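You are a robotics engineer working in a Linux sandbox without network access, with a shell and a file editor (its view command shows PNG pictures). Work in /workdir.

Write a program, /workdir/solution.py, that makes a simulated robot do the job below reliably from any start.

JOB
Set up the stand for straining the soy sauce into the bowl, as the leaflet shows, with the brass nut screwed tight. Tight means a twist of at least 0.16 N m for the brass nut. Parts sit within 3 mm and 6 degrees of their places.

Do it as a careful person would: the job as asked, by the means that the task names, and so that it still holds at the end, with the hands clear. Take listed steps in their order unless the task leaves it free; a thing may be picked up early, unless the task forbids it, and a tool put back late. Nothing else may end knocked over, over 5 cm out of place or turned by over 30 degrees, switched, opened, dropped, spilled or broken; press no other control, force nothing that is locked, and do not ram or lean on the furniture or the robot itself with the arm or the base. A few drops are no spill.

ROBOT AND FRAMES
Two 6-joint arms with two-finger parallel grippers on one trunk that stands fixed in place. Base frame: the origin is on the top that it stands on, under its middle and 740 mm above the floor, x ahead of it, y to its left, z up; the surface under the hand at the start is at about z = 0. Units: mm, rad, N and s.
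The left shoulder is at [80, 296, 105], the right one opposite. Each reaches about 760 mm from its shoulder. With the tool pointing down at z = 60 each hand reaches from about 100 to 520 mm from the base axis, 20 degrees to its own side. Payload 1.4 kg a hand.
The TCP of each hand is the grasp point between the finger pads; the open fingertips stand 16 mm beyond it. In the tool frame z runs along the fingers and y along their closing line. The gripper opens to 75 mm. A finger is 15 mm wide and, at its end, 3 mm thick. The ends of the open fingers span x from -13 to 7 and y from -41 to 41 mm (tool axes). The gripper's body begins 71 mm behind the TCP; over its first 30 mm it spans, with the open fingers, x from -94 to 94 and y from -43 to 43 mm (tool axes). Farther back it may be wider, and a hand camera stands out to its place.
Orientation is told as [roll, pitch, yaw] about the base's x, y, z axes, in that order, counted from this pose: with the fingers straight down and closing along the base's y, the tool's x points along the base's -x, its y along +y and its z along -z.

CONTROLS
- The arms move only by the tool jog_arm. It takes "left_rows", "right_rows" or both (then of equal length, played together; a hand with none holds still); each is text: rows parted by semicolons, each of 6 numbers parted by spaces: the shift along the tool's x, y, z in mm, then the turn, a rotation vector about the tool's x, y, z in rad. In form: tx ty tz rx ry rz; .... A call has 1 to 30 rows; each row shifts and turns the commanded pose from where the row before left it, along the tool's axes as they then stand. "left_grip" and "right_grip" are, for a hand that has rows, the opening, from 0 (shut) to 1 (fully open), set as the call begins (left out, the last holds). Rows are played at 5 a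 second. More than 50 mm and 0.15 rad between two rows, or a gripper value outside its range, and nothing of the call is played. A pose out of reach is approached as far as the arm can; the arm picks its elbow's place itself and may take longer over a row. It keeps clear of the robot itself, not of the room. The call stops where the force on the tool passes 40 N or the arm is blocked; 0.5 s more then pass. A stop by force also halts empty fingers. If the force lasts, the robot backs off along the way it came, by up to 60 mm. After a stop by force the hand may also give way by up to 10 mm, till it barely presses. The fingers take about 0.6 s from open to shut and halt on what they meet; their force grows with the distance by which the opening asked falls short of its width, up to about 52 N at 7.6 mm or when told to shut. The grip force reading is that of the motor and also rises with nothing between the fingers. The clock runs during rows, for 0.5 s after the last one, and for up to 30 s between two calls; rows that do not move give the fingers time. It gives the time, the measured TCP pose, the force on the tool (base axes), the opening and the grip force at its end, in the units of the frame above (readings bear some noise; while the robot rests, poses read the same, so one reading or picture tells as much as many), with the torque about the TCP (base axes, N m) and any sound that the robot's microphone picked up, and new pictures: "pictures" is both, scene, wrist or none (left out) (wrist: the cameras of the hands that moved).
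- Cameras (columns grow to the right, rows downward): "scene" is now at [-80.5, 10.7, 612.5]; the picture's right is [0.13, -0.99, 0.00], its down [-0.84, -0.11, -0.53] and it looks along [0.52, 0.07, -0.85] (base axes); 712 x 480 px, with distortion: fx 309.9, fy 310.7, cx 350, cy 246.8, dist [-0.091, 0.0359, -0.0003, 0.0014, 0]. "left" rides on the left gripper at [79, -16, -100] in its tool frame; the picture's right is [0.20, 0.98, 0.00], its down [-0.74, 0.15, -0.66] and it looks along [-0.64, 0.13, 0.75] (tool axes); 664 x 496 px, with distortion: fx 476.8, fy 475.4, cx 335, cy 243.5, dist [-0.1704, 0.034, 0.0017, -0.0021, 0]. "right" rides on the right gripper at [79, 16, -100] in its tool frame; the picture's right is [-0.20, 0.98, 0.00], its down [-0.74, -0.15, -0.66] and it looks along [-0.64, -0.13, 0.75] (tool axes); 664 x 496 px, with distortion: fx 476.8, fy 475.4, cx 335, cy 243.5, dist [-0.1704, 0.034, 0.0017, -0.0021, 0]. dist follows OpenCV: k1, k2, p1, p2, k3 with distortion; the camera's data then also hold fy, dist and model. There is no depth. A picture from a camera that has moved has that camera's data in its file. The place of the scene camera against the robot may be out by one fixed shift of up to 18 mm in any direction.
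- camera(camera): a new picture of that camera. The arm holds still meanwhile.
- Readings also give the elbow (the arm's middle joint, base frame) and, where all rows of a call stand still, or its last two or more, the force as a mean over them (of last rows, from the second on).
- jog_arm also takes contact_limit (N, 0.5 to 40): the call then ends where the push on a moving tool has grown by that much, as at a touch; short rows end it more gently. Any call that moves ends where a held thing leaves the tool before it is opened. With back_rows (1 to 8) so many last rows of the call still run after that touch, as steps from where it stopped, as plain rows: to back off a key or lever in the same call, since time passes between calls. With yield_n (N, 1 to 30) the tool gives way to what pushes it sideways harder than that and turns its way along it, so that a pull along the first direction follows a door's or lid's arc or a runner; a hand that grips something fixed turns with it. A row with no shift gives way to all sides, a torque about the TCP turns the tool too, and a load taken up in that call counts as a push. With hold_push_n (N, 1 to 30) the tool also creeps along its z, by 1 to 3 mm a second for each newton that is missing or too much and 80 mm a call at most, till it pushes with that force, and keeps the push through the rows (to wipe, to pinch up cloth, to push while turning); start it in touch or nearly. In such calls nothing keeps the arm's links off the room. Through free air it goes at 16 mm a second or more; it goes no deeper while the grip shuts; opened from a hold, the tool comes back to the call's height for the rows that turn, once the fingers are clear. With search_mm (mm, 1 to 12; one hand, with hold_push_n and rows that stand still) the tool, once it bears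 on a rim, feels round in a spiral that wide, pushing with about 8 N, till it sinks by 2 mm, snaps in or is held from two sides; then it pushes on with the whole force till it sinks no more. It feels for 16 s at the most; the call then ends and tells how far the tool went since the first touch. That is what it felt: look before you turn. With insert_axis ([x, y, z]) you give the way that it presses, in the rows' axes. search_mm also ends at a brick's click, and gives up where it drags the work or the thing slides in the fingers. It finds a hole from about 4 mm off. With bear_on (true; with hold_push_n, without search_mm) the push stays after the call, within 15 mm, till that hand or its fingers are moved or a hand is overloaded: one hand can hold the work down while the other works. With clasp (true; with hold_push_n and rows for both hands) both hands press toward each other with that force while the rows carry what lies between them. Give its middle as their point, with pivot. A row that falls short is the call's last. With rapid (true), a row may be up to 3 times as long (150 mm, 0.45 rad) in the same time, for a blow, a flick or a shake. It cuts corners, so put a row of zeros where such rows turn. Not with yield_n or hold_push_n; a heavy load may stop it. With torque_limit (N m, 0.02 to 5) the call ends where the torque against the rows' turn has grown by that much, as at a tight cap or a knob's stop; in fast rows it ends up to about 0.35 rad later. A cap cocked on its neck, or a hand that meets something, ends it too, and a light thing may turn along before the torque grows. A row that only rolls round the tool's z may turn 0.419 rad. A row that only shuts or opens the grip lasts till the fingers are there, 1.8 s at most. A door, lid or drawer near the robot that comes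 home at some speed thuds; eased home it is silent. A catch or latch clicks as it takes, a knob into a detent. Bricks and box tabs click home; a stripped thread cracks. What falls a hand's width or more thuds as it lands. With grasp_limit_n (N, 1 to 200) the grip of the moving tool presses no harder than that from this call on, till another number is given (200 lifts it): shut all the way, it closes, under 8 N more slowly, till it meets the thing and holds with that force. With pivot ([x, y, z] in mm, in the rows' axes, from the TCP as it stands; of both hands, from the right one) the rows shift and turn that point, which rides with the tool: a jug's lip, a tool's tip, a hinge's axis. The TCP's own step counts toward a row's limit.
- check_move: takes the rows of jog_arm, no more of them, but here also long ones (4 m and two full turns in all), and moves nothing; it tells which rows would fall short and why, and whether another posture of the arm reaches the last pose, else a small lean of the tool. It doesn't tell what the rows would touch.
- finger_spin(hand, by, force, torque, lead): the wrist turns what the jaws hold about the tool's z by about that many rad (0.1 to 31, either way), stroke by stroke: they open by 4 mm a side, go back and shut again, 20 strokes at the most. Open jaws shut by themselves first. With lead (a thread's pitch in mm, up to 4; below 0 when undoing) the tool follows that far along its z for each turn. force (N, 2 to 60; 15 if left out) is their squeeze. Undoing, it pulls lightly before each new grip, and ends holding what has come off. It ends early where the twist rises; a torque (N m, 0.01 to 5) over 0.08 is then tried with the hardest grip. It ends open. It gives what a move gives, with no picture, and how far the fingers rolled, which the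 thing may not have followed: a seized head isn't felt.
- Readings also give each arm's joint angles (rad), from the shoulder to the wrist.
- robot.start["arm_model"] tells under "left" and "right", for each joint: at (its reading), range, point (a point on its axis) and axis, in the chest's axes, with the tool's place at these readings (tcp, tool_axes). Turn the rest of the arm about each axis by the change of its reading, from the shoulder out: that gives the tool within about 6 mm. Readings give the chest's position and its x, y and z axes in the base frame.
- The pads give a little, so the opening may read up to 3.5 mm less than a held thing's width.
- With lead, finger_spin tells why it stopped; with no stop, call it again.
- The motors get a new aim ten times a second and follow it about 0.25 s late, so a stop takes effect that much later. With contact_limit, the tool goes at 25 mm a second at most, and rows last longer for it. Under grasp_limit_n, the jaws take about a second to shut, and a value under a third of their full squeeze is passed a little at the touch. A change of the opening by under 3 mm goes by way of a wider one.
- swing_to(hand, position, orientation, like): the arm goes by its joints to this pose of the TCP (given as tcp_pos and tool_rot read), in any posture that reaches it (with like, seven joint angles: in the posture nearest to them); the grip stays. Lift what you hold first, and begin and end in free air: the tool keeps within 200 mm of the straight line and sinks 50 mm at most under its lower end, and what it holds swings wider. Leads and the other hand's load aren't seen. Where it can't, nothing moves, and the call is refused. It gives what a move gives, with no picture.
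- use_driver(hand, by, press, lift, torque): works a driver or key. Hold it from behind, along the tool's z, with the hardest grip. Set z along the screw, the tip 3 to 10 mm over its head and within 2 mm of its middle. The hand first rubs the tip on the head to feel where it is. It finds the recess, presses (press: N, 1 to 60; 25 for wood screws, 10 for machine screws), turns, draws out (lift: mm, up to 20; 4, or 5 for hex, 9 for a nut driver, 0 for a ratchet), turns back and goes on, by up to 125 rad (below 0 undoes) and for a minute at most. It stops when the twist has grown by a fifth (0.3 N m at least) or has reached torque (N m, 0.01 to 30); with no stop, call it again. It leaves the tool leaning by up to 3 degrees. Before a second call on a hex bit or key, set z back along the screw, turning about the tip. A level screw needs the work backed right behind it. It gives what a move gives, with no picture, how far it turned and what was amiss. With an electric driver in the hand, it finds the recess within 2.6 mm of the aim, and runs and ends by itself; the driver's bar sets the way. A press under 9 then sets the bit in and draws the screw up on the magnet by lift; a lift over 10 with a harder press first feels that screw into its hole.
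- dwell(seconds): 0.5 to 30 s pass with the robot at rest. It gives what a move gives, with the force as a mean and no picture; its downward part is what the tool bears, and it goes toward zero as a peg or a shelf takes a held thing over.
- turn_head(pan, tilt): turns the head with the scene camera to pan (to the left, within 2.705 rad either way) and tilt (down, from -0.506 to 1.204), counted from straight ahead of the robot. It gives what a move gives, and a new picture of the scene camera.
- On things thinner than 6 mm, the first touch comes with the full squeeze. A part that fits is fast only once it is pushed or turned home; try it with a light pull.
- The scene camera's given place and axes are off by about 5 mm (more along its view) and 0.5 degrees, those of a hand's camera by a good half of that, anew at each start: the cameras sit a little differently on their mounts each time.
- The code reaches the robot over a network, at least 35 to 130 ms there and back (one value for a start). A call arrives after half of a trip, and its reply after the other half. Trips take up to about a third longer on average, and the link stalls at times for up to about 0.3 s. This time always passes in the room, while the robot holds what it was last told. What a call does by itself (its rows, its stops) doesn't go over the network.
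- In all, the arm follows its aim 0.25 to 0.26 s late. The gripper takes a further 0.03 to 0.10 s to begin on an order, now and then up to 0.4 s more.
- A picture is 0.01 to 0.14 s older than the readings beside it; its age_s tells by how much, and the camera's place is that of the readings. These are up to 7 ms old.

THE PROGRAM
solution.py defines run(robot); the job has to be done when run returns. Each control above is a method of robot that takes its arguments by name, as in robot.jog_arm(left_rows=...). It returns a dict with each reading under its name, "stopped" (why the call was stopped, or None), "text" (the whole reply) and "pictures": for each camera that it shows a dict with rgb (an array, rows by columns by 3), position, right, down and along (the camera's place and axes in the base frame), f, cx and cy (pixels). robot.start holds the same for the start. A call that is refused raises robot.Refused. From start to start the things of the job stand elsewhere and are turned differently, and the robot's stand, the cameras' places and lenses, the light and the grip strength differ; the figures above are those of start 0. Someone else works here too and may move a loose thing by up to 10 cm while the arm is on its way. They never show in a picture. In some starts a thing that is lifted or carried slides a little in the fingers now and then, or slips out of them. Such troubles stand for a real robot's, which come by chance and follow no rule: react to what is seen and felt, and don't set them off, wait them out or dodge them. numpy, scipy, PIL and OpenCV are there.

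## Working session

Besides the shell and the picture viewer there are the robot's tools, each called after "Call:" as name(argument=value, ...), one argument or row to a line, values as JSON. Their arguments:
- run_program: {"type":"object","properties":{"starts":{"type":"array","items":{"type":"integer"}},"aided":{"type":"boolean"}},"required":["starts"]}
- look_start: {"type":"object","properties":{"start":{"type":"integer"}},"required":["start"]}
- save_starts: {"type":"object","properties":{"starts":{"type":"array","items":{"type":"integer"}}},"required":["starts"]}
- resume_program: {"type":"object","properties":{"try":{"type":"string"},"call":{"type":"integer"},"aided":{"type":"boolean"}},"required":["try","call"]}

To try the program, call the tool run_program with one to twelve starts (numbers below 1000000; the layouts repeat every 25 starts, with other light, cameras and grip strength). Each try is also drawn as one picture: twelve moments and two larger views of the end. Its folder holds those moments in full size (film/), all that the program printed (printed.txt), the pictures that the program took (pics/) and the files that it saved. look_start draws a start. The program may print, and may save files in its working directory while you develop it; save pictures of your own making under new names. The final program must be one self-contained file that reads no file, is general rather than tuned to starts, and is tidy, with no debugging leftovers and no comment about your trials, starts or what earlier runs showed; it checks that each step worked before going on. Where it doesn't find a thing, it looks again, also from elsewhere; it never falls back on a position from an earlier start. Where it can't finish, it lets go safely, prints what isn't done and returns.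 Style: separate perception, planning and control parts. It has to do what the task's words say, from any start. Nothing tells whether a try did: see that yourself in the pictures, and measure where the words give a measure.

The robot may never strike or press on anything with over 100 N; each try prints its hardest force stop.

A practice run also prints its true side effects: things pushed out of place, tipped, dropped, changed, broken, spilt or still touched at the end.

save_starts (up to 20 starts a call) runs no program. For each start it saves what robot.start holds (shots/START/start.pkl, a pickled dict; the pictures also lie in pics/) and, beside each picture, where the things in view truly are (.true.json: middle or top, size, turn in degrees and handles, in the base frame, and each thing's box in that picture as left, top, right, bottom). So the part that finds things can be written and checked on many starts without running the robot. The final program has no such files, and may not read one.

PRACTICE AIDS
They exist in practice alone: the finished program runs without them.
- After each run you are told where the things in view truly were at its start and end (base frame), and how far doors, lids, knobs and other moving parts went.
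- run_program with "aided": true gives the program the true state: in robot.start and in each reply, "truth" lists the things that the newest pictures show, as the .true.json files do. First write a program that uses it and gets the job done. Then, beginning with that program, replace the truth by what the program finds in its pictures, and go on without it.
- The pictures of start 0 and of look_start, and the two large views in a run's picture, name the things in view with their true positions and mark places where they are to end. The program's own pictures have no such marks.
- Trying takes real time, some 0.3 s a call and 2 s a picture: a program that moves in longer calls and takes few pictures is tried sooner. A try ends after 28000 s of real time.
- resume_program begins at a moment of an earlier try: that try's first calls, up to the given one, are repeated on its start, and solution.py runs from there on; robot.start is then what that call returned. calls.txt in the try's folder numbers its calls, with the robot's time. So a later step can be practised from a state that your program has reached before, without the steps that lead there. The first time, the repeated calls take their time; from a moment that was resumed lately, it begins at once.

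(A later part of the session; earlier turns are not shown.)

Call:
run_program(
  starts=[600,603,605,606,609,610,612,616,618,620,623,624],
)

```text
start 600: the program ran to its end; ended at 1121 s after 637 calls; force stops 0; side effects: none; picture: runs/034_start600/film.png
truly, at the start (base frame, mm): catch bowl middle [133.0, -111.0, 21.0], turned -105.0 degrees; square post middle [450.0, 235.0, 113.0], turned -90.0 degrees; ring arm middle [359.0, 466.0, 29.0], turned 22.0 degrees; steel funnel middle [465.0, -66.0, 47.0], turned 143.0 degrees; gauze disc middle [451.0, -296.0, 24.0], turned 18.0 degrees; red spacer middle [496.0, 170.0, 10.0], turned -70.0 degrees; ring arm middle [363.0, 315.0, 30.0], turned -90.0 degrees; strainer cup middle [280.0, -116.0, 30.0], turned 90.0 degrees; seed basket middle [240.0, -355.0, 17.0], turned -18.0 degrees; brass nut middle [240.0, 325.0, 17.0], turned 39.0 degrees; teal t-shirt middle [437.0, -435.0, 41.0]; blue board middle [365.0, -180.0, 16.0], turned -90.0 degrees; green board middle [365.0, 320.0, 17.0], turned -90.0 degrees; washing tub middle [445.0, -440.0, 35.0], turned 0.0 degrees; slate base middle [360.0, 70.0, 30.0], turned -90.0 degrees; blue straining cloth middle [591.0, 332.0, 15.0]
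truly, at the end (base frame, mm): catch bowl middle [325.0, 70.0, 41.0], turned -52.0 degrees; square post middle [429.0, 70.0, 125.0], turned -90.0 degrees; ring arm middle [366.0, 71.0, 191.0], turned -90.0 degrees; steel funnel middle [326.0, 71.0, 89.0], turned 158.0 degrees; gauze disc middle [326.0, 72.0, 129.0], turned 91.0 degrees; red spacer middle [429.0, 71.0, 160.0], turned 0.0 degrees; ring arm middle [367.0, 70.0, 127.0], turned -90.0 degrees; strainer cup middle [326.0, 42.0, 170.0], turned -89.0 degrees; seed basket middle [326.0, 71.0, 194.0], turned 91.0 degrees; brass nut middle [428.0, 71.0, 223.0], turned -9.0 degrees
nut: the left arm was stopped: stopped in row 9 (left hand): the held thing left the tool; the commanded pose is now the measured one

start 603: the program ran to its end; ended at 1481 s after 771 calls; force stops 0; side effects: none; picture: runs/034_start603/film.png
truly, at the start (base frame, mm): catch bowl middle [426.0, -319.0, 29.0], turned 39.0 degrees; square post middle [441.0, 139.0, 113.0], turned -86.0 degrees; ring arm middle [378.0, 360.0, 29.0], turned 103.0 degrees; steel funnel middle [454.0, -182.0, 47.0], turned -175.0 degrees; gauze disc middle [159.0, -139.0, 16.0], turned 32.0 degrees; red spacer middle [215.0, -15.0, 10.0], turned 13.0 degrees; ring arm middle [348.0, 213.0, 30.0], turned -86.0 degrees; strainer cup middle [303.0, -243.0, 30.0], turned -103.0 degrees; seed basket middle [221.0, -403.0, 22.0], turned -164.0 degrees; brass nut middle [369.0, 101.0, 17.0], turned -119.0 degrees; blue board middle [365.0, -280.0, 16.0], turned -90.0 degrees; green board middle [350.0, 218.0, 17.0], turned -86.0 degrees; blue straining cloth middle [591.0, 232.0, 15.0]; straining stand leaflet middle [620.0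, -220.0, 133.0], turned -90.0 degrees; teal t-shirt middle [437.0, -535.0, 41.0]; washing tub middle [445.0, -540.0, 35.0], turned 0.0 degrees
truly, at the end (base frame, mm): catch bowl middle [325.0, -30.0, 41.0], turned 82.0 degrees; square post middle [429.0, -30.0, 125.0], turned 180.0 degrees; ring arm middle [366.0, -29.0, 191.0], turned -90.0 degrees; steel funnel middle [326.0, -30.0, 89.0], turned 89.0 degrees; gauze disc middle [325.0, -29.0, 129.0], turned 53.0 degrees; red spacer middle [429.0, -30.0, 160.0], turned -92.0 degrees; ring arm middle [367.0, -30.0, 127.0], turned -90.0 degrees; strainer cup middle [324.0, -57.0, 171.0], turned -91.0 degrees; seed basket middle [324.0, -27.0, 194.0], turned -27.0 degrees; brass nut middle [428.0, -29.0, 223.0], turned -98.0 degrees
post: the left arm was stopped: stopped in row 11 (left hand): the held thing left the tool; the commanded pose is now the measured one

start 605: the program ran to its end; ended at 1190 s after 667 calls; force stops 0; side effects: none; picture: runs/034_start605/film.png
truly, at the start (base frame, mm): catch bowl middle [420.0, -35.0, 29.0], turned -90.0 degrees; square post middle [420.0, 459.0, 113.0], turned -84.0 degrees; ring arm middle [343.0, 682.0, 28.0], turned 114.0 degrees; steel funnel middle [363.0, 75.0, 47.0], turned -16.0 degrees; gauze disc middle [294.0, -81.0, 24.0], turned 147.0 degrees; red spacer middle [515.0, 334.0, 10.0], turned 59.0 degrees; ring arm middle [324.0, 529.0, 30.0], turned -84.0 degrees; strainer cup middle [201.0, 124.0, 19.0], turned 164.0 degrees; seed basket middle [174.0, -89.0, 17.0], turned 74.0 degrees; brass nut middle [333.0, 397.0, 13.0], turned -64.0 degrees; teal t-shirt middle [437.0, -235.0, 41.0]; slate base middle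 [360.0, 270.0, 30.0], turned -90.0 degrees; washing tub middle [445.0, -240.0, 35.0], turned 0.0 degrees; green board middle [326.0, 534.0, 17.0], turned -84.0 degrees; blue board middle [365.0, 20.0, 16.0], turned -90.0 degrees; straining stand leaflet middle [620.0, 80.0, 133.0], turned -90.0 degrees
truly, at the end (base frame, mm): catch bowl middle [327.0, 270.0, 41.0], turned -59.0 degrees; square post middle [429.0, 270.0, 125.0], turned -90.0 degrees; ring arm middle [367.0, 270.0, 127.0], turned -90.0 degrees; steel funnel middle [326.0, 270.0, 89.0], turned 25.0 degrees; gauze disc middle [326.0, 271.0, 129.0], turned -150.0 degrees; red spacer middle [429.0, 270.0, 160.0], turned 89.0 degrees; ring arm middle [366.0, 270.0, 191.0], turned -90.0 degrees; strainer cup middle [323.0, 241.0, 170.0], turned -90.0 degrees; seed basket middle [323.0, 270.0, 194.0], turned 148.0 degrees; brass nut middle [428.0, 270.0, 223.0], turned 3.0 degrees

start 606: the program ran to its end; ended at 1143 s after 660 calls; force stops 0; side effects: none; picture: runs/034_start606/film.png
truly, at the start (base frame, mm): catch bowl middle [420.0, -435.0, 29.0], turned -90.0 degrees; square post middle [450.0, 35.0, 113.0], turned -90.0 degrees; ring arm middle [295.0, 228.0, 30.0], turned -69.0 degrees; steel funnel middle [140.0, -433.0, 39.0], turned 177.0 degrees; gauze disc middle [324.0, -332.0, 24.0], turned 74.0 degrees; red spacer middle [319.0, 14.0, 18.0], turned 149.0 degrees; ring arm middle [201.0, 45.0, 27.0], turned -34.0 degrees; strainer cup middle [176.0, -247.0, 22.0], turned 71.0 degrees; seed basket middle [316.0, -410.0, 25.0], turned 5.0 degrees; brass nut middle [478.0, 304.0, 9.0], turned -136.0 degrees; blue board middle [365.0, -380.0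, 16.0], turned -90.0 degrees; slate base middle [360.0, -130.0, 30.0], turned -90.0 degrees; green board middle [365.0, 120.0, 17.0], turned -90.0 degrees; straining stand leaflet middle [620.0, -320.0, 133.0], turned -90.0 degrees; white muslin middle [631.0, 327.0, 17.0]; blue straining cloth middle [591.0, 132.0, 15.0]
truly, at the end (base frame, mm): catch bowl middle [326.0, -129.0, 41.0], turned -46.0 degrees; square post middle [429.0, -130.0, 125.0], turned -90.0 degrees; ring arm middle [367.0, -130.0, 127.0], turned -90.0 degrees; steel funnel middle [326.0, -130.0, 89.0], turned -78.0 degrees; gauze disc middle [326.0, -130.0, 129.0], turned 91.0 degrees; red spacer middle [429.0, -130.0, 160.0], turned 91.0 degrees; ring arm middle [366.0, -130.0, 191.0], turned -90.0 degrees; strainer cup middle [326.0, -159.0, 170.0], turned -88.0 degrees; seed basket middle [325.0, -130.0, 194.0], turned 91.0 degrees; brass nut middle [428.0, -130.0, 223.0], turned 127.0 degrees

start 609: the program ran to its end; ended at 1142 s after 626 calls; force stops 0; side effects: none; picture: runs/034_start609/film.png
truly, at the start (base frame, mm): catch bowl middle [437.0, -299.0, 29.0], turned -104.0 degrees; square post middle [450.0, 135.0, 113.0], turned -90.0 degrees; ring arm middle [365.0, 330.0, 30.0], turned -74.0 degrees; steel funnel middle [374.0, -169.0, 47.0], turned -157.0 degrees; gauze disc middle [160.0, -257.0, 16.0], turned -3.0 degrees; red spacer middle [250.0, 138.0, 18.0], turned -93.0 degrees; ring arm middle [363.0, 215.0, 30.0], turned -90.0 degrees; strainer cup middle [206.0, -153.0, 22.0], turned 2.0 degrees; seed basket middle [236.0, -403.0, 25.0], turned 27.0 degrees; brass nut middle [198.0, 92.0, 9.0], turned 79.0 degrees; blue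 board middle [365.0, -280.0, 16.0], turned -90.0 degrees; green board middle [365.0, 220.0, 17.0], turned -90.0 degrees; blue straining cloth middle [591.0, 232.0, 15.0]; straining stand leaflet middle [622.0, -215.0, 133.0], turned -89.0 degrees; teal t-shirt middle [437.0, -535.0, 41.0]; washing tub middle [445.0, -540.0, 35.0], turned 0.0 degrees
truly, at the end (base frame, mm): catch bowl middle [324.0, -29.0, 41.0], turned -59.0 degrees; square post middle [429.0, -30.0, 125.0], turned -90.0 degrees; ring arm middle [366.0, -30.0, 191.0], turned -90.0 degrees; steel funnel middle [326.0, -29.0, 89.0], turned 96.0 degrees; gauze disc middle [325.0, -30.0, 129.0], turned -160.0 degrees; red spacer middle [429.0, -30.0, 160.0], turned -180.0 degrees; ring arm middle [367.0, -30.0, 127.0], turned -90.0 degrees; strainer cup middle [324.0, -59.0, 170.0], turned -91.0 degrees; seed basket middle [325.0, -30.0, 194.0], turned 131.0 degrees; brass nut middle [428.0, -30.0, 223.0], turned 52.0 degrees

start 610: the program ran to its end; ended at 1182 s after 680 calls; force stops 0; side effects: none; picture: runs/034_start610/film.png
truly, at the start (base frame, mm): catch bowl middle [388.0, -326.0, 29.0], turned 19.0 degrees; square post middle [415.0, 156.0, 113.0], turned -92.0 degrees; ring arm middle [366.0, 375.0, 30.0], turned -168.0 degrees; steel funnel middle [440.0, -210.0, 47.0], turned -90.0 degrees; gauze disc middle [365.0, -184.0, 24.0], turned -96.0 degrees; red spacer middle [546.0, 64.0, 10.0], turned -130.0 degrees; ring arm middle [330.0, 239.0, 30.0], turned -92.0 degrees; strainer cup middle [205.0, -348.0, 22.0], turned 95.0 degrees; seed basket middle [265.0, -174.0, 25.0], turned 140.0 degrees; brass nut middle [192.0, -135.0, 9.0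], turned -19.0 degrees; blue board middle [365.0, -280.0, 16.0], turned -90.0 degrees; green board middle [333.0, 244.0, 17.0], turned -92.0 degrees; blue straining cloth middle [591.0, 232.0, 15.0]; straining stand leaflet middle [620.0, -220.0, 133.0], turned -90.0 degrees; teal t-shirt middle [437.0, -535.0, 41.0]; washing tub middle [445.0, -540.0, 35.0], turned 0.0 degrees
truly, at the end (base frame, mm): catch bowl middle [326.0, -29.0, 41.0], turned 67.0 degrees; square post middle [429.0, -30.0, 125.0], turned -90.0 degrees; ring arm middle [367.0, -30.0, 127.0], turned -90.0 degrees; steel funnel middle [326.0, -30.0, 89.0], turned -60.0 degrees; gauze disc middle [326.0, -30.0, 129.0], turned -65.0 degrees; red spacer middle [428.0, -30.0, 160.0], turned -180.0 degrees; ring arm middle [366.0, -30.0, 191.0], turned -90.0 degrees; strainer cup middle [323.0, -60.0, 170.0], turned -90.0 degrees; seed basket middle [322.0, -31.0, 194.0], turned 130.0 degrees; brass nut middle [428.0, -30.0, 223.0], turned 7.0 degrees

start 612: the program ran to its end; ended at 1223 s after 692 calls; force stops 0; side effects: none; picture: runs/034_start612/film.png
truly, at the start (base frame, mm): catch bowl middle [399.0, -358.0, 29.0], turned -4.0 degrees; square post middle [450.0, 135.0, 113.0], turned -90.0 degrees; ring arm middle [189.0, 169.0, 22.0], turned -2.0 degrees; steel funnel middle [455.0, -160.0, 47.0], turned 138.0 degrees; red spacer middle [372.0, 72.0, 13.0], turned 24.0 degrees; ring arm middle [363.0, 215.0, 30.0], turned -90.0 degrees; strainer cup middle [182.0, -264.0, 22.0], turned -19.0 degrees; seed basket middle [475.0, -260.0, 25.0], turned -57.0 degrees; brass nut middle [346.0, 317.0, 17.0], turned 4.0 degrees; blue board middle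 [365.0, -280.0, 16.0], turned -90.0 degrees; green board middle [365.0, 220.0, 17.0], turned -90.0 degrees; straining stand leaflet middle [620.0, -220.0, 133.0], turned -90.0 degrees; blue straining cloth middle [591.0, 232.0, 15.0]; teal t-shirt middle [437.0, -535.0, 41.0]; washing tub middle [445.0, -540.0, 35.0], turned 0.0 degrees; slate base middle [360.0, -30.0, 30.0], turned -90.0 degrees
truly, at the end (base frame, mm): catch bowl middle [326.0, -30.0, 41.0], turned 61.0 degrees; square post middle [429.0, -30.0, 125.0], turned -90.0 degrees; ring arm middle [366.0, -29.0, 191.0], turned -90.0 degrees; steel funnel middle [326.0, -29.0, 89.0], turned 94.0 degrees; gauze disc middle [326.0, -30.0, 129.0], turned -44.0 degrees; red spacer middle [429.0, -29.0, 160.0], turned 90.0 degrees; ring arm middle [367.0, -30.0, 127.0], turned -90.0 degrees; strainer cup middle [324.0, -59.0, 170.0], turned -90.0 degrees; seed basket middle [323.0, -29.0, 194.0], turned -8.0 degrees; brass nut middle [428.0, -29.0, 223.0], turned -59.0 degrees
funnel: it is not where it was

start 616: the program ran to its end; ended at 210 s after 117 calls; force stops 0; side effects: st arm0 is still touched; picture: runs/034_start616/film.png
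truly, at the start (base frame, mm): catch bowl middle [354.0, -318.0, 29.0], turned 116.0 degrees; square post middle [400.0, 185.0, 113.0], turned -90.0 degrees; ring arm middle [313.0, 355.0, 30.0], turned -90.0 degrees; steel funnel middle [415.0, -170.0, 47.0], turned 17.0 degrees; gauze disc middle [297.0, -109.0, 24.0], turned 163.0 degrees; red spacer middle [190.0, 226.0, 18.0], turned 139.0 degrees; ring arm middle [313.0, 265.0, 30.0], turned -90.0 degrees; strainer cup middle [125.0, -106.0, 22.0], turned 139.0 degrees; seed basket middle [221.0, -230.0, 25.0], turned -19.0 degrees; brass nut middle [274.0, 146.0, 17.0], turned -43.0 degrees; green board middle [315.0, 270.0, 17.0], turned -90.0 degrees; blue board middle [315.0, -230.0, 16.0], turned -90.0 degrees; blue straining cloth middle [541.0, 282.0, 15.0]; teal t-shirt middle [387.0, -485.0, 41.0]; straining stand leaflet middle [570.0, -154.0, 133.0], turned -89.0 degrees; washing tub middle [395.0, -490.0, 35.0], turned 0.0 degrees
truly, at the end (base frame, mm): catch bowl middle [276.0, 20.0, 41.0], turned -172.0 degrees; square post middle [319.0, 376.0, 19.0], turned -70.0 degrees; ring arm middle [124.0, 299.0, 34.0], turned 5.0 degrees; steel funnel middle [415.0, -170.0, 47.0], turned 17.0 degrees; gauze disc middle [297.0, -109.0, 24.0], turned 163.0 degrees; red spacer middle [228.0, 141.0, 10.0], turned 53.0 degrees; ring arm middle [213.0, 257.0, 31.0], turned 18.0 degrees; strainer cup middle [125.0, -106.0, 22.0], turned 139.0 degrees; seed basket middle [221.0, -230.0, 25.0], turned -19.0 degrees; brass nut middle [190.0, 134.0, 9.0], turned 149.0 degrees; green board middle [355.0, 274.0, 18.0], turned -21.0 degrees
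post: it has moved too far in the fingers
post: there is no place to set it down
post: there is no place to set it down
post: there is no place to set it down
post: there is no place to set it down
post: there is no place to set it down
post: there is no place to set it down
Stopped: the post could not be fitted.  Not done: post, lower arm, funnel, gauze disc, spacer, upper arm, nut, cup, basket.

start 618: the program ran to its end; ended at 1412 s after 733 calls; force stops 0; side effects: none; picture: runs/034_start618/film.png
truly, at the start (base frame, mm): catch bowl middle [435.0, -351.0, 29.0], turned 77.0 degrees; square post middle [450.0, 135.0, 113.0], turned -90.0 degrees; ring arm middle [310.0, 394.0, 27.0], turned -164.0 degrees; steel funnel middle [446.0, -160.0, 47.0], turned -144.0 degrees; gauze disc middle [319.0, -187.0, 24.0], turned 173.0 degrees; red spacer middle [204.0, 90.0, 10.0], turned 19.0 degrees; ring arm middle [304.0, 186.0, 30.0], turned -13.0 degrees; seed basket middle [255.0, -299.0, 25.0], turned 105.0 degrees; brass nut middle [182.0, -209.0, 9.0], turned 152.0 degrees; blue board middle [365.0, -280.0, 16.0], turned -90.0 degrees; green board middle [365.0, 220.0, 17.0], turned -90.0 degrees; straining stand leaflet middle [620.0, -220.0, 133.0], turned -90.0 degrees; blue straining cloth middle [591.0, 232.0, 15.0]; teal t-shirt middle [437.0, -535.0, 41.0]; washing tub middle [445.0, -540.0, 35.0], turned 0.0 degrees; slate base middle [360.0, -30.0, 30.0], turned -90.0 degrees
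truly, at the end (base frame, mm): catch bowl middle [325.0, -31.0, 41.0], turned 133.0 degrees; square post middle [429.0, -30.0, 125.0], turned -90.0 degrees; ring arm middle [367.0, -30.0, 127.0], turned -90.0 degrees; steel funnel middle [326.0, -30.0, 89.0], turned 131.0 degrees; gauze disc middle [326.0, -30.0, 129.0], turned -147.0 degrees; red spacer middle [429.0, -30.0, 160.0], turned -89.0 degrees; ring arm middle [366.0, -30.0, 191.0], turned -90.0 degrees; strainer cup middle [324.0, -58.0, 170.0], turned -91.0 degrees; seed basket middle [324.0, -29.0, 194.0], turned -176.0 degrees; brass nut middle [428.0, -30.0, 223.0], turned -163.0 degrees
truly, parts that move: door lever turns from 0 (shut) to 40 (open) degrees: -0 at the start, -0 to -0 on the way, -0 at the end
funnel: the right arm was stopped: stopped in row 8 (right hand): the held thing left the tool; the commanded pose is now the measured one

start 620: the program ran to its end; ended at 1096 s after 637 calls; force stops 0; side effects: none; picture: runs/034_start620/film.png
truly, at the start (base frame, mm): catch bowl middle [406.0, -259.0, 29.0], turned 79.0 degrees; square post middle [447.0, 257.0, 113.0], turned -86.0 degrees; ring arm middle [306.0, 436.0, 30.0], turned -65.0 degrees; steel funnel middle [479.0, -93.0, 47.0], turned 3.0 degrees; gauze disc middle [182.0, -220.0, 16.0], turned 111.0 degrees; red spacer middle [221.0, 36.0, 10.0], turned -155.0 degrees; ring arm middle [277.0, 236.0, 30.0], turned -76.0 degrees; strainer cup middle [244.0, -125.0, 33.0], turned 8.0 degrees; seed basket middle [283.0, -290.0, 25.0], turned -25.0 degrees; brass nut middle [161.0, -45.0, 9.0], turned -104.0 degrees; green board middle [357.0, 336.0, 17.0], turned -86.0 degrees;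 blue board middle [365.0, -180.0, 16.0], turned -90.0 degrees; teal t-shirt middle [437.0, -435.0, 41.0]; washing tub middle [445.0, -440.0, 35.0], turned 0.0 degrees; slate base middle [360.0, 70.0, 30.0], turned -90.0 degrees; straining stand leaflet middle [620.0, -120.0, 133.0], turned -90.0 degrees
truly, at the end (base frame, mm): catch bowl middle [326.0, 70.0, 41.0], turned 141.0 degrees; square post middle [429.0, 70.0, 125.0], turned -90.0 degrees; ring arm middle [366.0, 70.0, 191.0], turned -90.0 degrees; steel funnel middle [326.0, 71.0, 89.0], turned 33.0 degrees; gauze disc middle [326.0, 70.0, 129.0], turned 134.0 degrees; red spacer middle [429.0, 70.0, 160.0], turned -90.0 degrees; ring arm middle [367.0, 70.0, 127.0], turned -90.0 degrees; strainer cup middle [322.0, 41.0, 170.0], turned -91.0 degrees; seed basket middle [322.0, 68.0, 194.0], turned 66.0 degrees; brass nut middle [428.0, 70.0, 223.0], turned -58.0 degrees

start 623: the program ran to its end; ended at 1241 s after 676 calls; force stops 0; side effects: none; picture: runs/034_start623/film.png
truly, at the start (base frame, mm): catch bowl middle [420.0, -335.0, 29.0], turned -90.0 degrees; square post middle [450.0, 135.0, 113.0], turned -90.0 degrees; ring arm middle [302.0, 417.0, 26.0], turned -153.0 degrees; steel funnel middle [446.0, -178.0, 47.0], turned -175.0 degrees; gauze disc middle [213.0, -396.0, 20.0], turned -18.0 degrees; red spacer middle [334.0, 84.0, 16.0], turned -140.0 degrees; ring arm middle [363.0, 215.0, 30.0], turned -90.0 degrees; strainer cup middle [157.0, -97.0, 22.0], turned 163.0 degrees; seed basket middle [239.0, -204.0, 25.0], turned 124.0 degrees; brass nut middle [533.0, 380.0, 9.0], turned 139.0 degrees; blue board middle [365.0, -280.0,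 16.0], turned -90.0 degrees; green board middle [365.0, 220.0, 17.0], turned -90.0 degrees; straining stand leaflet middle [620.0, -220.0, 133.0], turned -90.0 degrees; blue straining cloth middle [591.0, 232.0, 15.0]; teal t-shirt middle [437.0, -535.0, 41.0]; washing tub middle [445.0, -540.0, 35.0], turned 0.0 degrees
truly, at the end (base frame, mm): catch bowl middle [325.0, -32.0, 41.0], turned -32.0 degrees; square post middle [429.0, -30.0, 125.0], turned -90.0 degrees; ring arm middle [367.0, -30.0, 127.0], turned -90.0 degrees; steel funnel middle [325.0, -30.0, 89.0], turned 78.0 degrees; gauze disc middle [324.0, -29.0, 129.0], turned 86.0 degrees; red spacer middle [428.0, -30.0, 160.0], turned -180.0 degrees; ring arm middle [366.0, -30.0, 191.0], turned -90.0 degrees; strainer cup middle [324.0, -59.0, 170.0], turned -90.0 degrees; seed basket middle [324.0, -30.0, 194.0], turned 153.0 degrees; brass nut middle [428.0, -30.0, 223.0], turned 108.0 degrees

start 624: the program ran to its end; ended at 1385 s after 743 calls; force stops 0; side effects: none; picture: runs/034_start624/film.png
truly, at the start (base frame, mm): catch bowl middle [317.0, -359.0, 29.0], turned 129.0 degrees; square post middle [445.0, 136.0, 113.0], turned -90.0 degrees; ring arm middle [444.0, 396.0, 27.0], turned -179.0 degrees; steel funnel middle [470.0, -210.0, 47.0], turned 33.0 degrees; gauze disc middle [353.0, -180.0, 24.0], turned 84.0 degrees; red spacer middle [361.0, 375.0, 12.0], turned -16.0 degrees; ring arm middle [358.0, 216.0, 30.0], turned -90.0 degrees; strainer cup middle [280.0, -216.0, 30.0], turned 90.0 degrees; seed basket middle [127.0, -188.0, 17.0], turned -26.0 degrees; brass nut middle [270.0, 69.0, 15.0], turned -5.0 degrees; blue board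 middle [365.0, -280.0, 16.0], turned -90.0 degrees; green board middle [360.0, 221.0, 17.0], turned -90.0 degrees; blue straining cloth middle [591.0, 232.0, 15.0]; straining stand leaflet middle [626.0, -209.0, 133.0], turned -90.0 degrees; teal t-shirt middle [437.0, -535.0, 41.0]; washing tub middle [445.0, -540.0, 35.0], turned 0.0 degrees
truly, at the end (base frame, mm): catch bowl middle [324.0, -30.0, 41.0], turned -160.0 degrees; square post middle [429.0, -30.0, 125.0], turned -90.0 degrees; ring arm middle [367.0, -30.0, 127.0], turned -90.0 degrees; steel funnel middle [326.0, -29.0, 89.0], turned -65.0 degrees; gauze disc middle [326.0, -29.0, 129.0], turned 117.0 degrees; red spacer middle [429.0, -30.0, 160.0], turned 180.0 degrees; ring arm middle [366.0, -30.0, 191.0], turned -90.0 degrees; strainer cup middle [324.0, -59.0, 170.0], turned -92.0 degrees; seed basket middle [324.0, -31.0, 194.0], turned -10.0 degrees; brass nut middle [428.0, -30.0, 223.0], turned 25.0 degrees
cup: it has moved too far in the fingers
```

```bash
cd /workdir; ls; ls runs | tail -20; ls runs/034_start616; cat runs/034_start616/printed.txt
```

```text
build.py
dev
pics
runs
shots
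solution.py
src
start0
view
032_start511
032_start513
032_start514
032_start516
032_start519
032_start521
032_start522
033_start516
034_start600
034_start603
034_start605
034_start606
034_start609
034_start610
034_start612
034_start616
034_start618
034_start620
034_start623
034_start624
calls.txt
film
film.png
pics
printed.txt
solution.py
post: it has moved too far in the fingers
post: there is no place to set it down
post: there is no place to set it down
post: there is no place to set it down
post: there is no place to set it down
post: there is no place to set it down
post: there is no place to set it down
Stopped: the post could not be fitted.  Not done: post, lower arm, funnel, gauze disc, spacer, upper arm, nut, cup, basket.
```

View /workdir/runs/034_start616/film.png

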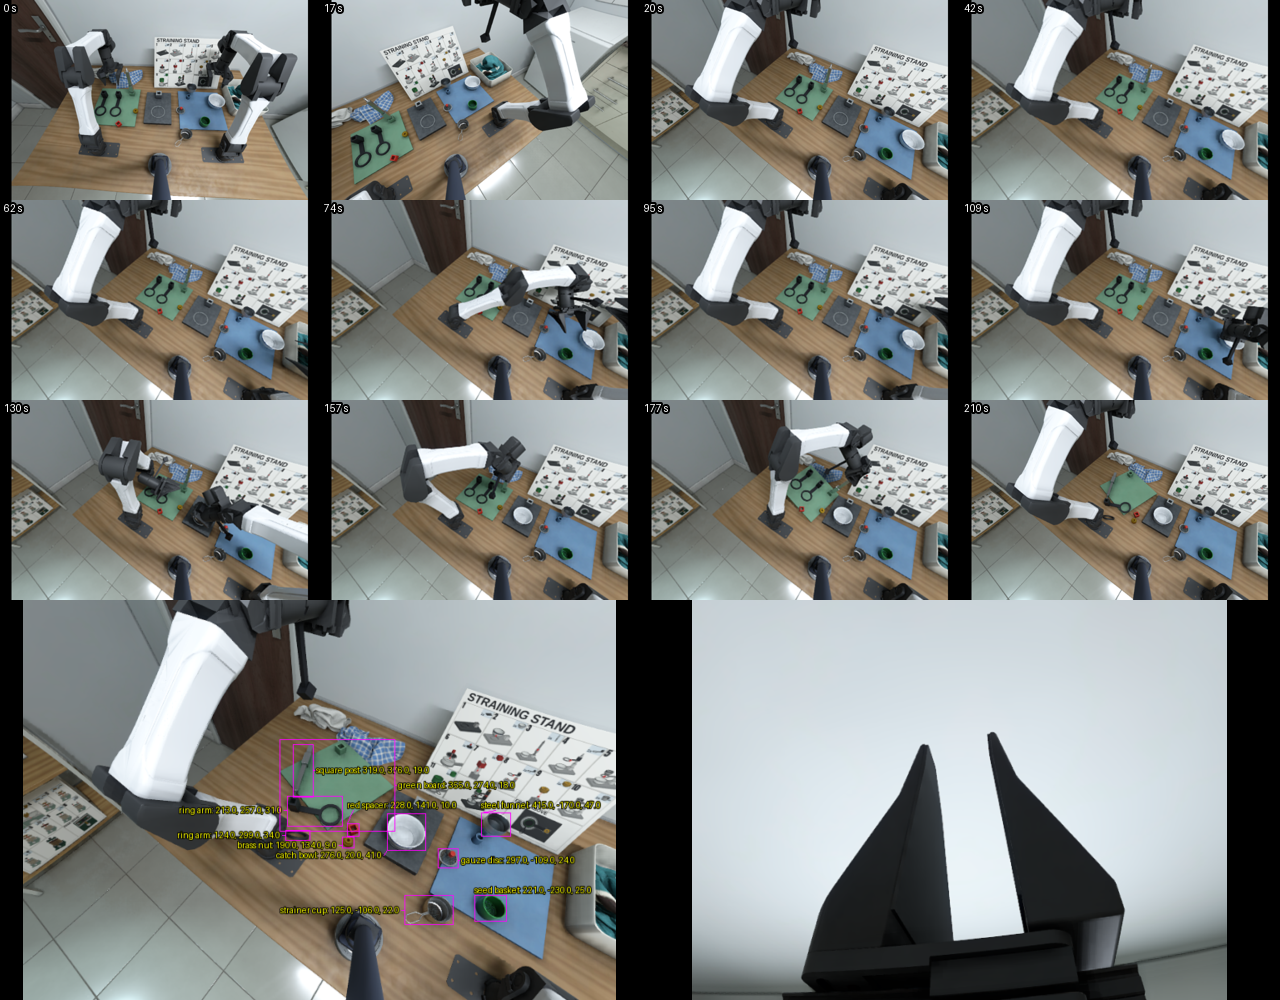

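```bash
cd /workdir; ls runs/034_start616/film runs/034_start616/pics | head -150; tail -55 runs/034_start616/calls.txt | cut -c1-260
```

```text
runs/034_start616/film:
00_0s.png
01_17s.png
02_20s.png
03_42s.png
04_62s.png
05_74s.png
06_95s.png
07_109s.png
08_130s.png
09_157s.png
10_177s.png
11_210s.png

runs/034_start616/pics:
000_left.json
000_left.png
000_right.json
000_right.png
000_scene.json
000_scene.png
008_left.json
008_left.png
010_left.json
010_left.png
012_right.json
012_right.png
014_right.json
014_right.png
015_scene.json
015_scene.png
016_scene.json
016_scene.png
017_scene.json
017_scene.png
020_left.json
020_left.png
023_left.json
023_left.png
029_right.json
029_right.png
031_right.json
031_right.png
035_right.json
035_right.png
039_left.json
039_left.png
042_right.json
042_right.png
044_left.json
044_left.png
047_left.json
047_left.png
049_left.json
049_left.png
052_left.json
052_left.png
058_right.json
058_right.png
060_right.json
060_right.png
062_right.json
062_right.png
066_right.json
066_right.png
069_right.json
069_right.png
073_left.json
073_left.png
075_left.json
075_left.png
078_right.json
078_right.png
079_left.json
079_left.png
081_right.json
081_right.png
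082_left.json
082_left.png
084_right.json
084_right.png
086_left.json
086_left.png
088_right.json
088_right.png
089_left.json
089_left.png
093_right.json
093_right.png
094_left.json
094_left.png
101_left.json
101_left.png
103_left.json
103_left.png
105_left.json
105_left.png
109_left.json
109_left.png
111_left.json
111_left.png
113_left.json
113_left.png
117_left.json
117_left.png
120_left.json
120_left.png
123_left.json
123_left.png
127_left.json
127_left.png
130_left.json
130_left.png
133_left.json
133_left.png
63 133.3 s camera
64 133.8 s camera
65 136.6 s jog_arm
66 136.7 s camera
67 137.3 s camera
68 138.9 s jog_arm
69 139.0 s camera
70 139.4 s camera
71 140.7 s jog_arm
72 141.7 s jog_arm
73 143.3 s jog_arm
74 143.5 s camera
75 144.0 s camera
76 149.0 s jog_arm
77 150.1 s jog_arm
78 156.8 s jog_arm
79 158.1 s jog_arm
80 158.2 s camera
81 160.2 s jog_arm
82 160.4 s camera
83 162.1 s jog_arm
84 162.2 s camera
85 164.3 s jog_arm
86 166.3 s jog_arm
87 166.4 s camera
88 172.4 s jog_arm
89 172.5 s camera
90 174.3 s jog_arm
91 174.4 s camera
92 176.6 s jog_arm
93 177.5 s jog_arm
94 177.6 s camera
95 179.8 s jog_arm
96 180.7 s jog_arm
97 180.8 s camera
98 182.8 s jog_arm
99 183.6 s jog_arm
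100 183.8 s camera
101 185.9 s jog_arm
102 186.8 s jog_arm
103 186.9 s camera
104 189.4 s jog_arm
105 190.3 s jog_arm
106 190.4 s camera
107 192.3 s jog_arm
108 193.2 s jog_arm
109 193.3 s camera
110 195.5 s jog_arm
111 202.1 s jog_arm
112 203.5 s swing_to
113 204.3 s jog_arm
114 205.1 s jog_arm
115 206.2 s jog_arm
116 207.8 s jog_arm
117 209.6 s jog_arm
```

```bash
cd /workdir; cat src/62_porter.py src/70_job.py
```

```text
# =============================================================================
# The job: taking up, carrying and setting down
# =============================================================================

GRIP_FORCE = 28.0
EMPTY = 1.5                                         # the most that jaws read when shut on nothing
GRASPED = spread((2, 0.4, 2), (0.04, 0.06, 0.04))   # how far closing fingers may move a part (tool axes)
SLIDE = spread((4, 0.1, 4), (0.02, 0.1, 0.02))      # how far it may slide between them later
SWINGS = turn(Y, np.array([0, 0.25, -0.25, 0.5, -0.5, 0.8, -0.8]))


def slid_poses(arm, part):
    """Poses in the fingers to which a part may have swung or sunk."""
    downward = -arm.pose()[2, :3] * (1, 0, 1)
    return products(shift(*np.outer(downward, (0, 10, 20))), SWINGS, part.relative())


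class Porter:
    """Takes parts up, carries them and sets them down, watching all the while."""

    def __init__(self, scout):
        self.scout, self.rig, self.world, self.things = scout, scout.rig, scout.world, scout.things
        self.failed = []   # poses of a tool at which the present step has gone wrong

    @contextmanager
    def trying(self, tool):
        """Remember a pose of the tool if what is done there fails."""
        try:
            yield
        except Setback:
            self.failed.append(tool)
            raise

    def holder(self, part):
        """The hand that holds a part, if any."""
        return next((hand for hand in self.rig.hands.values() if hand.arm.load is part), None)

    def grasp(self, hand, part, off_centre):
        """Shut the fingers on a part that stands so far off their middle."""
        relative = shift(0, -off_centre, 0) @ inverse(hand.arm.pose()) @ part.pose()
        hand.close(GRIP_FORCE)
        if not max(part.kind.width - 4.5, EMPTY) < hand.arm.opening < part.kind.width + 4:
            part.trusted = False
            hand.set_opening(opening_for(part.kind))
            raise Setback("the fingers did not close on it")
        part.put(hand.arm, relative, carried(inverse(relative), GRASPED), carried(inverse(relative), SLIDE))
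        hand.take_load(part)

    def let_go(self, hand, carrier):
        """Open the fingers and draw them back; the part stays about where it is."""
        part, pose = hand.arm.load, hand.arm.load.pose()
        hand.take_load(None)
        part.put(carrier, pose if carrier is None else inverse(carrier.pose()) @ pose, resting_spread(part.kind, pose))
        hand.relax()
        hand.set_opening(opening_for(part.kind))
        with suppress(Setback):
            hand.glide(hand.arm.pose() @ shift(0, 0, -STAND_OFF), 70.0)

    def measure_hold(self, hand, cameras):
        """Measure anew how a part lies in the fingers.  Returns False where the pictures don't bear it out."""
        part, supports = hand.arm.load, []
        if hand.arm.opening < EMPTY:
            raise Setback("it has left the fingers")
        part.loosen(0.06)
        for side in cameras:
            view, verdict = self.scout.look(side)
            if part in verdict:
                supports.append(verdict[part])
                if verdict[part] < 0.55 and self.world.relocate(
                        view, part, slid_poses(hand.arm, part), part.slip, max(0.6, verdict[part] + 0.15)):
                    supports.append(1.0)
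        return max(supports, default=1.0) >= SEEN

    def check_hold(self, hand, cameras=None):
        if not self.measure_hold(hand, cameras or [hand.side]):
            raise Setback("it has moved too far in the fingers")

    def pick(self, part, transfer):
        """Take a part from where it lies.  Returns the hand."""
        rise = max(LIFT, clearing_height(self.world, part))
        try:
            side, tool = transfer.pick(rise)
        except Setback:
            part.trusted = False
            raise
        hand = self.rig.hands[side]
        self.rig.park(self.rig.other(hand))
        with self.trying(tool):
            self.grasp(hand, part, self.reach(hand, part, tool))
            hand.glide(shift(0, 0, rise) @ hand.arm.pose())
            self.check_hold(hand)
        return hand

    def reach(self, hand, part, tool):
        """Bring the open fingers round a part.  Returns how far it stands off their middle."""
        grip = inverse(part.pose()) @ tool
        hand.set_opening(opening_for(part.kind))
        self.rig.go(hand, hand.arm.posture_for(tool @ shift(0, 0, -STAND_OFF)))
        for back in (20.0, 0.0, 0.0):
            before = part.pose()
            if self.scout.look(hand.side)[1].get(part, 1.0) < BELIED or norm((part.pose() - before)[:3, 3]) > 10:
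                part.trusted = False
                raise Setback("it is not where it was")
            tool = part.pose() @ grip @ shift(0, 0, -back)
            if norm((tool - hand.arm.pose())[:3, 3]) > 4:
                hand.glide(tool)
            hand.trim(tool, np.zeros(3), 1.2 if back == 0 else 3.0)
        return (inverse(hand.arm.pose()) @ tool)[1, 3]

    def carry(self, hand, pose):
        """Take a held part through free air to a pose."""
        self.rig.go(hand, hand.arm.posture_for(pose @ inverse(hand.arm.load.relative())))

    def set_down(self, hand, pose):
        """Stand a held part on a flat top."""
        part = hand.arm.load
        self.carry(hand, shift(0, 0, LIFT) @ pose)
        self.measure_hold(hand, [hand.side])
        tool = pose @ inverse(part.relative())
        hand.glide(shift(0, 0, 6) @ tool)
        hand.trim(shift(0, 0, 6) @ tool, np.zeros(3), 2.5)
        hand.glide(shift(0, 0, -1.5) @ tool, 15.0, free=False)
        self.let_go(hand, None)
        part.trusted = self.scout.look(hand.side)[1].get(part, 0.0) >= 0.6

    def put_aside(self, hand):
        """Set a held part down wherever there is room for it, to be looked at anew."""
        part = hand.arm.load
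        room = Room(self.world, hand.arm, [part], alone=True)
        self.rig.park(self.rig.other(hand))
        for batch in spare_poses(self.world, part):
            poses = products(batch, part.kind.symmetry)
            costs = hold_costs(room, part.kind, poses @ inverse(part.relative()), LIFT, held=True)
            if np.isfinite(costs).any():
                self.set_down(hand, poses[costs.argmin()])
                part.trusted = False
                return
        raise Setback("there is no place to set it down")

    def bring(self, part, seat, rise):
        """Get a part into a hand that can reach its seat.  Returns the hand, and the part's pose on the seat."""
        for _ in range(4):
            hand = self.holder(part)
            if not hand:
                self.scout.clear_doubts(part)
            transfer = Transfer(self.world, part, seat, rise, self.failed)
            hand = hand or self.pick(part, transfer)
            stop, pose = transfer.destination(hand.side)
            if stop is transfer.seat:
                return hand, pose
            with self.trying(pose @ inverse(part.relative())):
                self.set_down(hand, pose)
        raise Setback("no grip brought it to its seat")
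# =============================================================================
# The job: the leaflet's steps
# =============================================================================

TRIES = 7


class Assembler:
    """Works through the leaflet, checks each step and sets right what goes wrong."""

    def __init__(self, robot):
        self.world = World()
        self.rig = Rig(robot, self.world)
        self.scout = Scout(self.rig)
        self.porter = Porter(self.scout)
        self.things = self.scout.things

    def seat_error(self, step):
        """The step from a part's seat to where it is, about the edge that bears; its symmetry is allowed for."""
        part = self.things[step.part]
        errors = to_step(inverse(self.things[step.host].pose() @ step.bearing)
                         @ part.pose() @ part.kind.symmetry @ shift(0, 0, step.mouth))
        return errors[norm(errors[:, 3:]).argmin()] * (1, 1, 1, 1, 1, part.kind.symmetry is not ROUND)

    def sits(self, step):
        error = self.seat_error(step)
        return (norm(error[:2]) < step.play[0] + 2.5 and abs(error[2]) < 1.8
                and norm(error[3:5]) < 0.05 and abs(error[5]) < 0.085)

    def views_of_seat(self, step, cameras):
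        """The cameras that stand ready, then some more that are brought to look from other sides."""
        yield from cameras
        unlike = [self.world.arms[side].camera()[:3, 2] for side in cameras]
        for _ in range(2):
            hand = self.scout.aim((self.things[step.host].pose() @ step.bearing)[:3, 3], 200.0, 0.45, unlike)
            if hand:
                unlike.append(hand.arm.camera()[:3, 2])
                yield hand.side

    def check_seat(self, step, cameras):
        """Make sure by pictures that a part sits on its seat, and from then on believe it held there."""
        part, host, about = self.things[step.part], self.things[step.host], shift(0, 0, step.mouth)
        part.put(host, part.relative(), carried(about, spread(3, 0.07)))
        part.trusted, support, oriented = True, 0.0, False
        for count, side in enumerate(self.views_of_seat(step, cameras), 1):
            view, verdict = self.scout.look(side)
            support = max(support, verdict.get(part, 0.0))
            oriented = oriented or self.world.orient(view, part)
            if count >= len(cameras) and support >= SEEN and oriented and self.sits(step):
                sideways, tilt, heading = step.play
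                play = carried(about, spread((sideways, sideways, 0.2), (tilt, tilt, heading)))
                part.put(host, step.seat @ turn(Z, self.seat_error(step)[5]), play / 2, play)
                self.world.register(view, [part])
                return
        error = self.seat_error(step)
        self.scout.lose(step.part)
        raise Setback(f"it seems {norm(error[:3]):.1f} mm and {np.degrees(norm(error[3:])):.0f} degrees off its seat")

    def seek_on_seat(self, step):
        """Look whether a missing part is on its seat, hangs over it or lies askew in it."""
        part, host, about = self.things[step.part], self.things[step.host], shift(0, 0, step.mouth)
        candidates = np.concatenate([
            shift(0, 0, np.arange(0, step.travel + 4, 6)) @ step.seat,
            products(step.seat, ROUND if step.kind.handle else PLAIN),
            *(products(step.bearing @ shift(0, 0, 3 + 20 * tilt), circle(8) @ turn(Y, tilt) @ inverse(circle(8)),
                       inverse(about)) for tilt in (0.15, 0.35, 0.6) if step.host != "post")])
        middle = (host.pose() @ step.bearing)[:3, 3] + step.travel / 3 * UP
        unlike, before = [], part.pose()
        for _ in range(2):
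            seer = self.scout.aim(middle, 200.0 + step.travel, 0.5, unlike)
            if not seer:
                break
            view = self.scout.look(seer.side)[0]
            unlike.append(view.source.camera()[:3, 2])
            if part.trusted:
                return
            part.put(host, step.seat, spread(3, 0.06))
            part.trusted = (self.world.relocate(view, part, candidates, carried(about, spread(3, 0.07)), 0.65)
                            and self.world.orient(view, part))
            if not part.trusted:
                self.scout.note(step.part, part.kind, before)

    def recover(self, step, regrasp):
        """After a setback, bring a part that was in a hand to a state from which the step can begin anew."""
        part = self.things[step.part]
        hand = self.porter.holder(part)
        if not hand:
            return
        hand.close(GRIP_FORCE)
        if hand.arm.opening < EMPTY:
            self.porter.let_go(hand, None)
            return self.scout.lose(step.part)
        held = self.porter.measure_hold(hand, [hand.side])
        hand.glide(shift(0, 0, clearing_height(self.world, part)) @ hand.arm.pose())
        if regrasp or not held:
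            self.porter.put_aside(hand)

    def is_placed(self, step):
        """Whether a part is believed to be on its seat or, if it has a thread, on that."""
        if self.things[step.part].carrier is not self.things[step.host]:
            return False
        return self.sits(step) or (step.thread > 0 and norm(self.seat_error(step)[:3]) < step.thread + 4)

    def fit(self, step):
        """One try at a step."""
        part, host, cameras = self.things[step.part], self.things[step.host], []
        if not self.is_placed(step):
            hand, pose = self.porter.bring(part, host.pose() @ step.seat, step.travel + HOVER)
            insertion = Insertion(self.porter, hand, step, pose)
            with self.porter.trying(insertion.tool_at(0)):
                insertion.run()
            cameras = insertion.cameras
        if step.thread:
            screwing = Screwing(self.scout, step)
            screwing.run()
            cameras = [screwing.hand.side]
        self.check_seat(step, cameras)

    def complete(self, step):
        """Try a step till it has worked."""
        self.porter.failed.clear()
        for attempt in range(TRIES):
            try:
                self.recover(step, regrasp=attempt % 2 == 0)
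                if attempt and not self.things[step.part].trusted and norm(self.seat_error(step)[:2]) < 120:
                    self.seek_on_seat(step)
                return self.fit(step)
            except Setback as setback:
                print(f"{step.part}: {setback}")
        raise Setback(f"the {step.part} could not be fitted")

    def withdraw(self, step):
        """Set down what is held, and take both hands clear."""
        for _ in range(3):
            with suppress(Setback):
                self.recover(step, regrasp=True)
            for hand in self.rig.hands.values():
                with suppress(Setback):
                    self.rig.park(hand)


def run(robot):
    assembler, left = Assembler(robot), list(STEPS)
    try:
        assembler.rig.unfold()
        assembler.scout.survey()
        while left:
            assembler.complete(left[0])
            left.pop(0)
    except Setback as setback:
        print(f"Stopped: {setback}.  Not done: {', '.join(step.part for step in left)}.")
    assembler.withdraw((left or STEPS)[0])
```

```bash
cd /workdir; python3 - <<'E'
from PIL import Image
import glob
fs=['094_left','101_left','103_left','105_left','109_left','111_left','113_left','117_left','120_left','123_left','127_left','130_left']
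W=Image.new('RGB',(4*498,3*372))
for i,f in enumerate(fs):
    W.paste(Image.open(f'runs/034_start616/pics/{f}.png').resize((498,372)),((i%4)*498,(i//4)*372))
W.save('view/m616.png')
E
```

```text
(no output)
```

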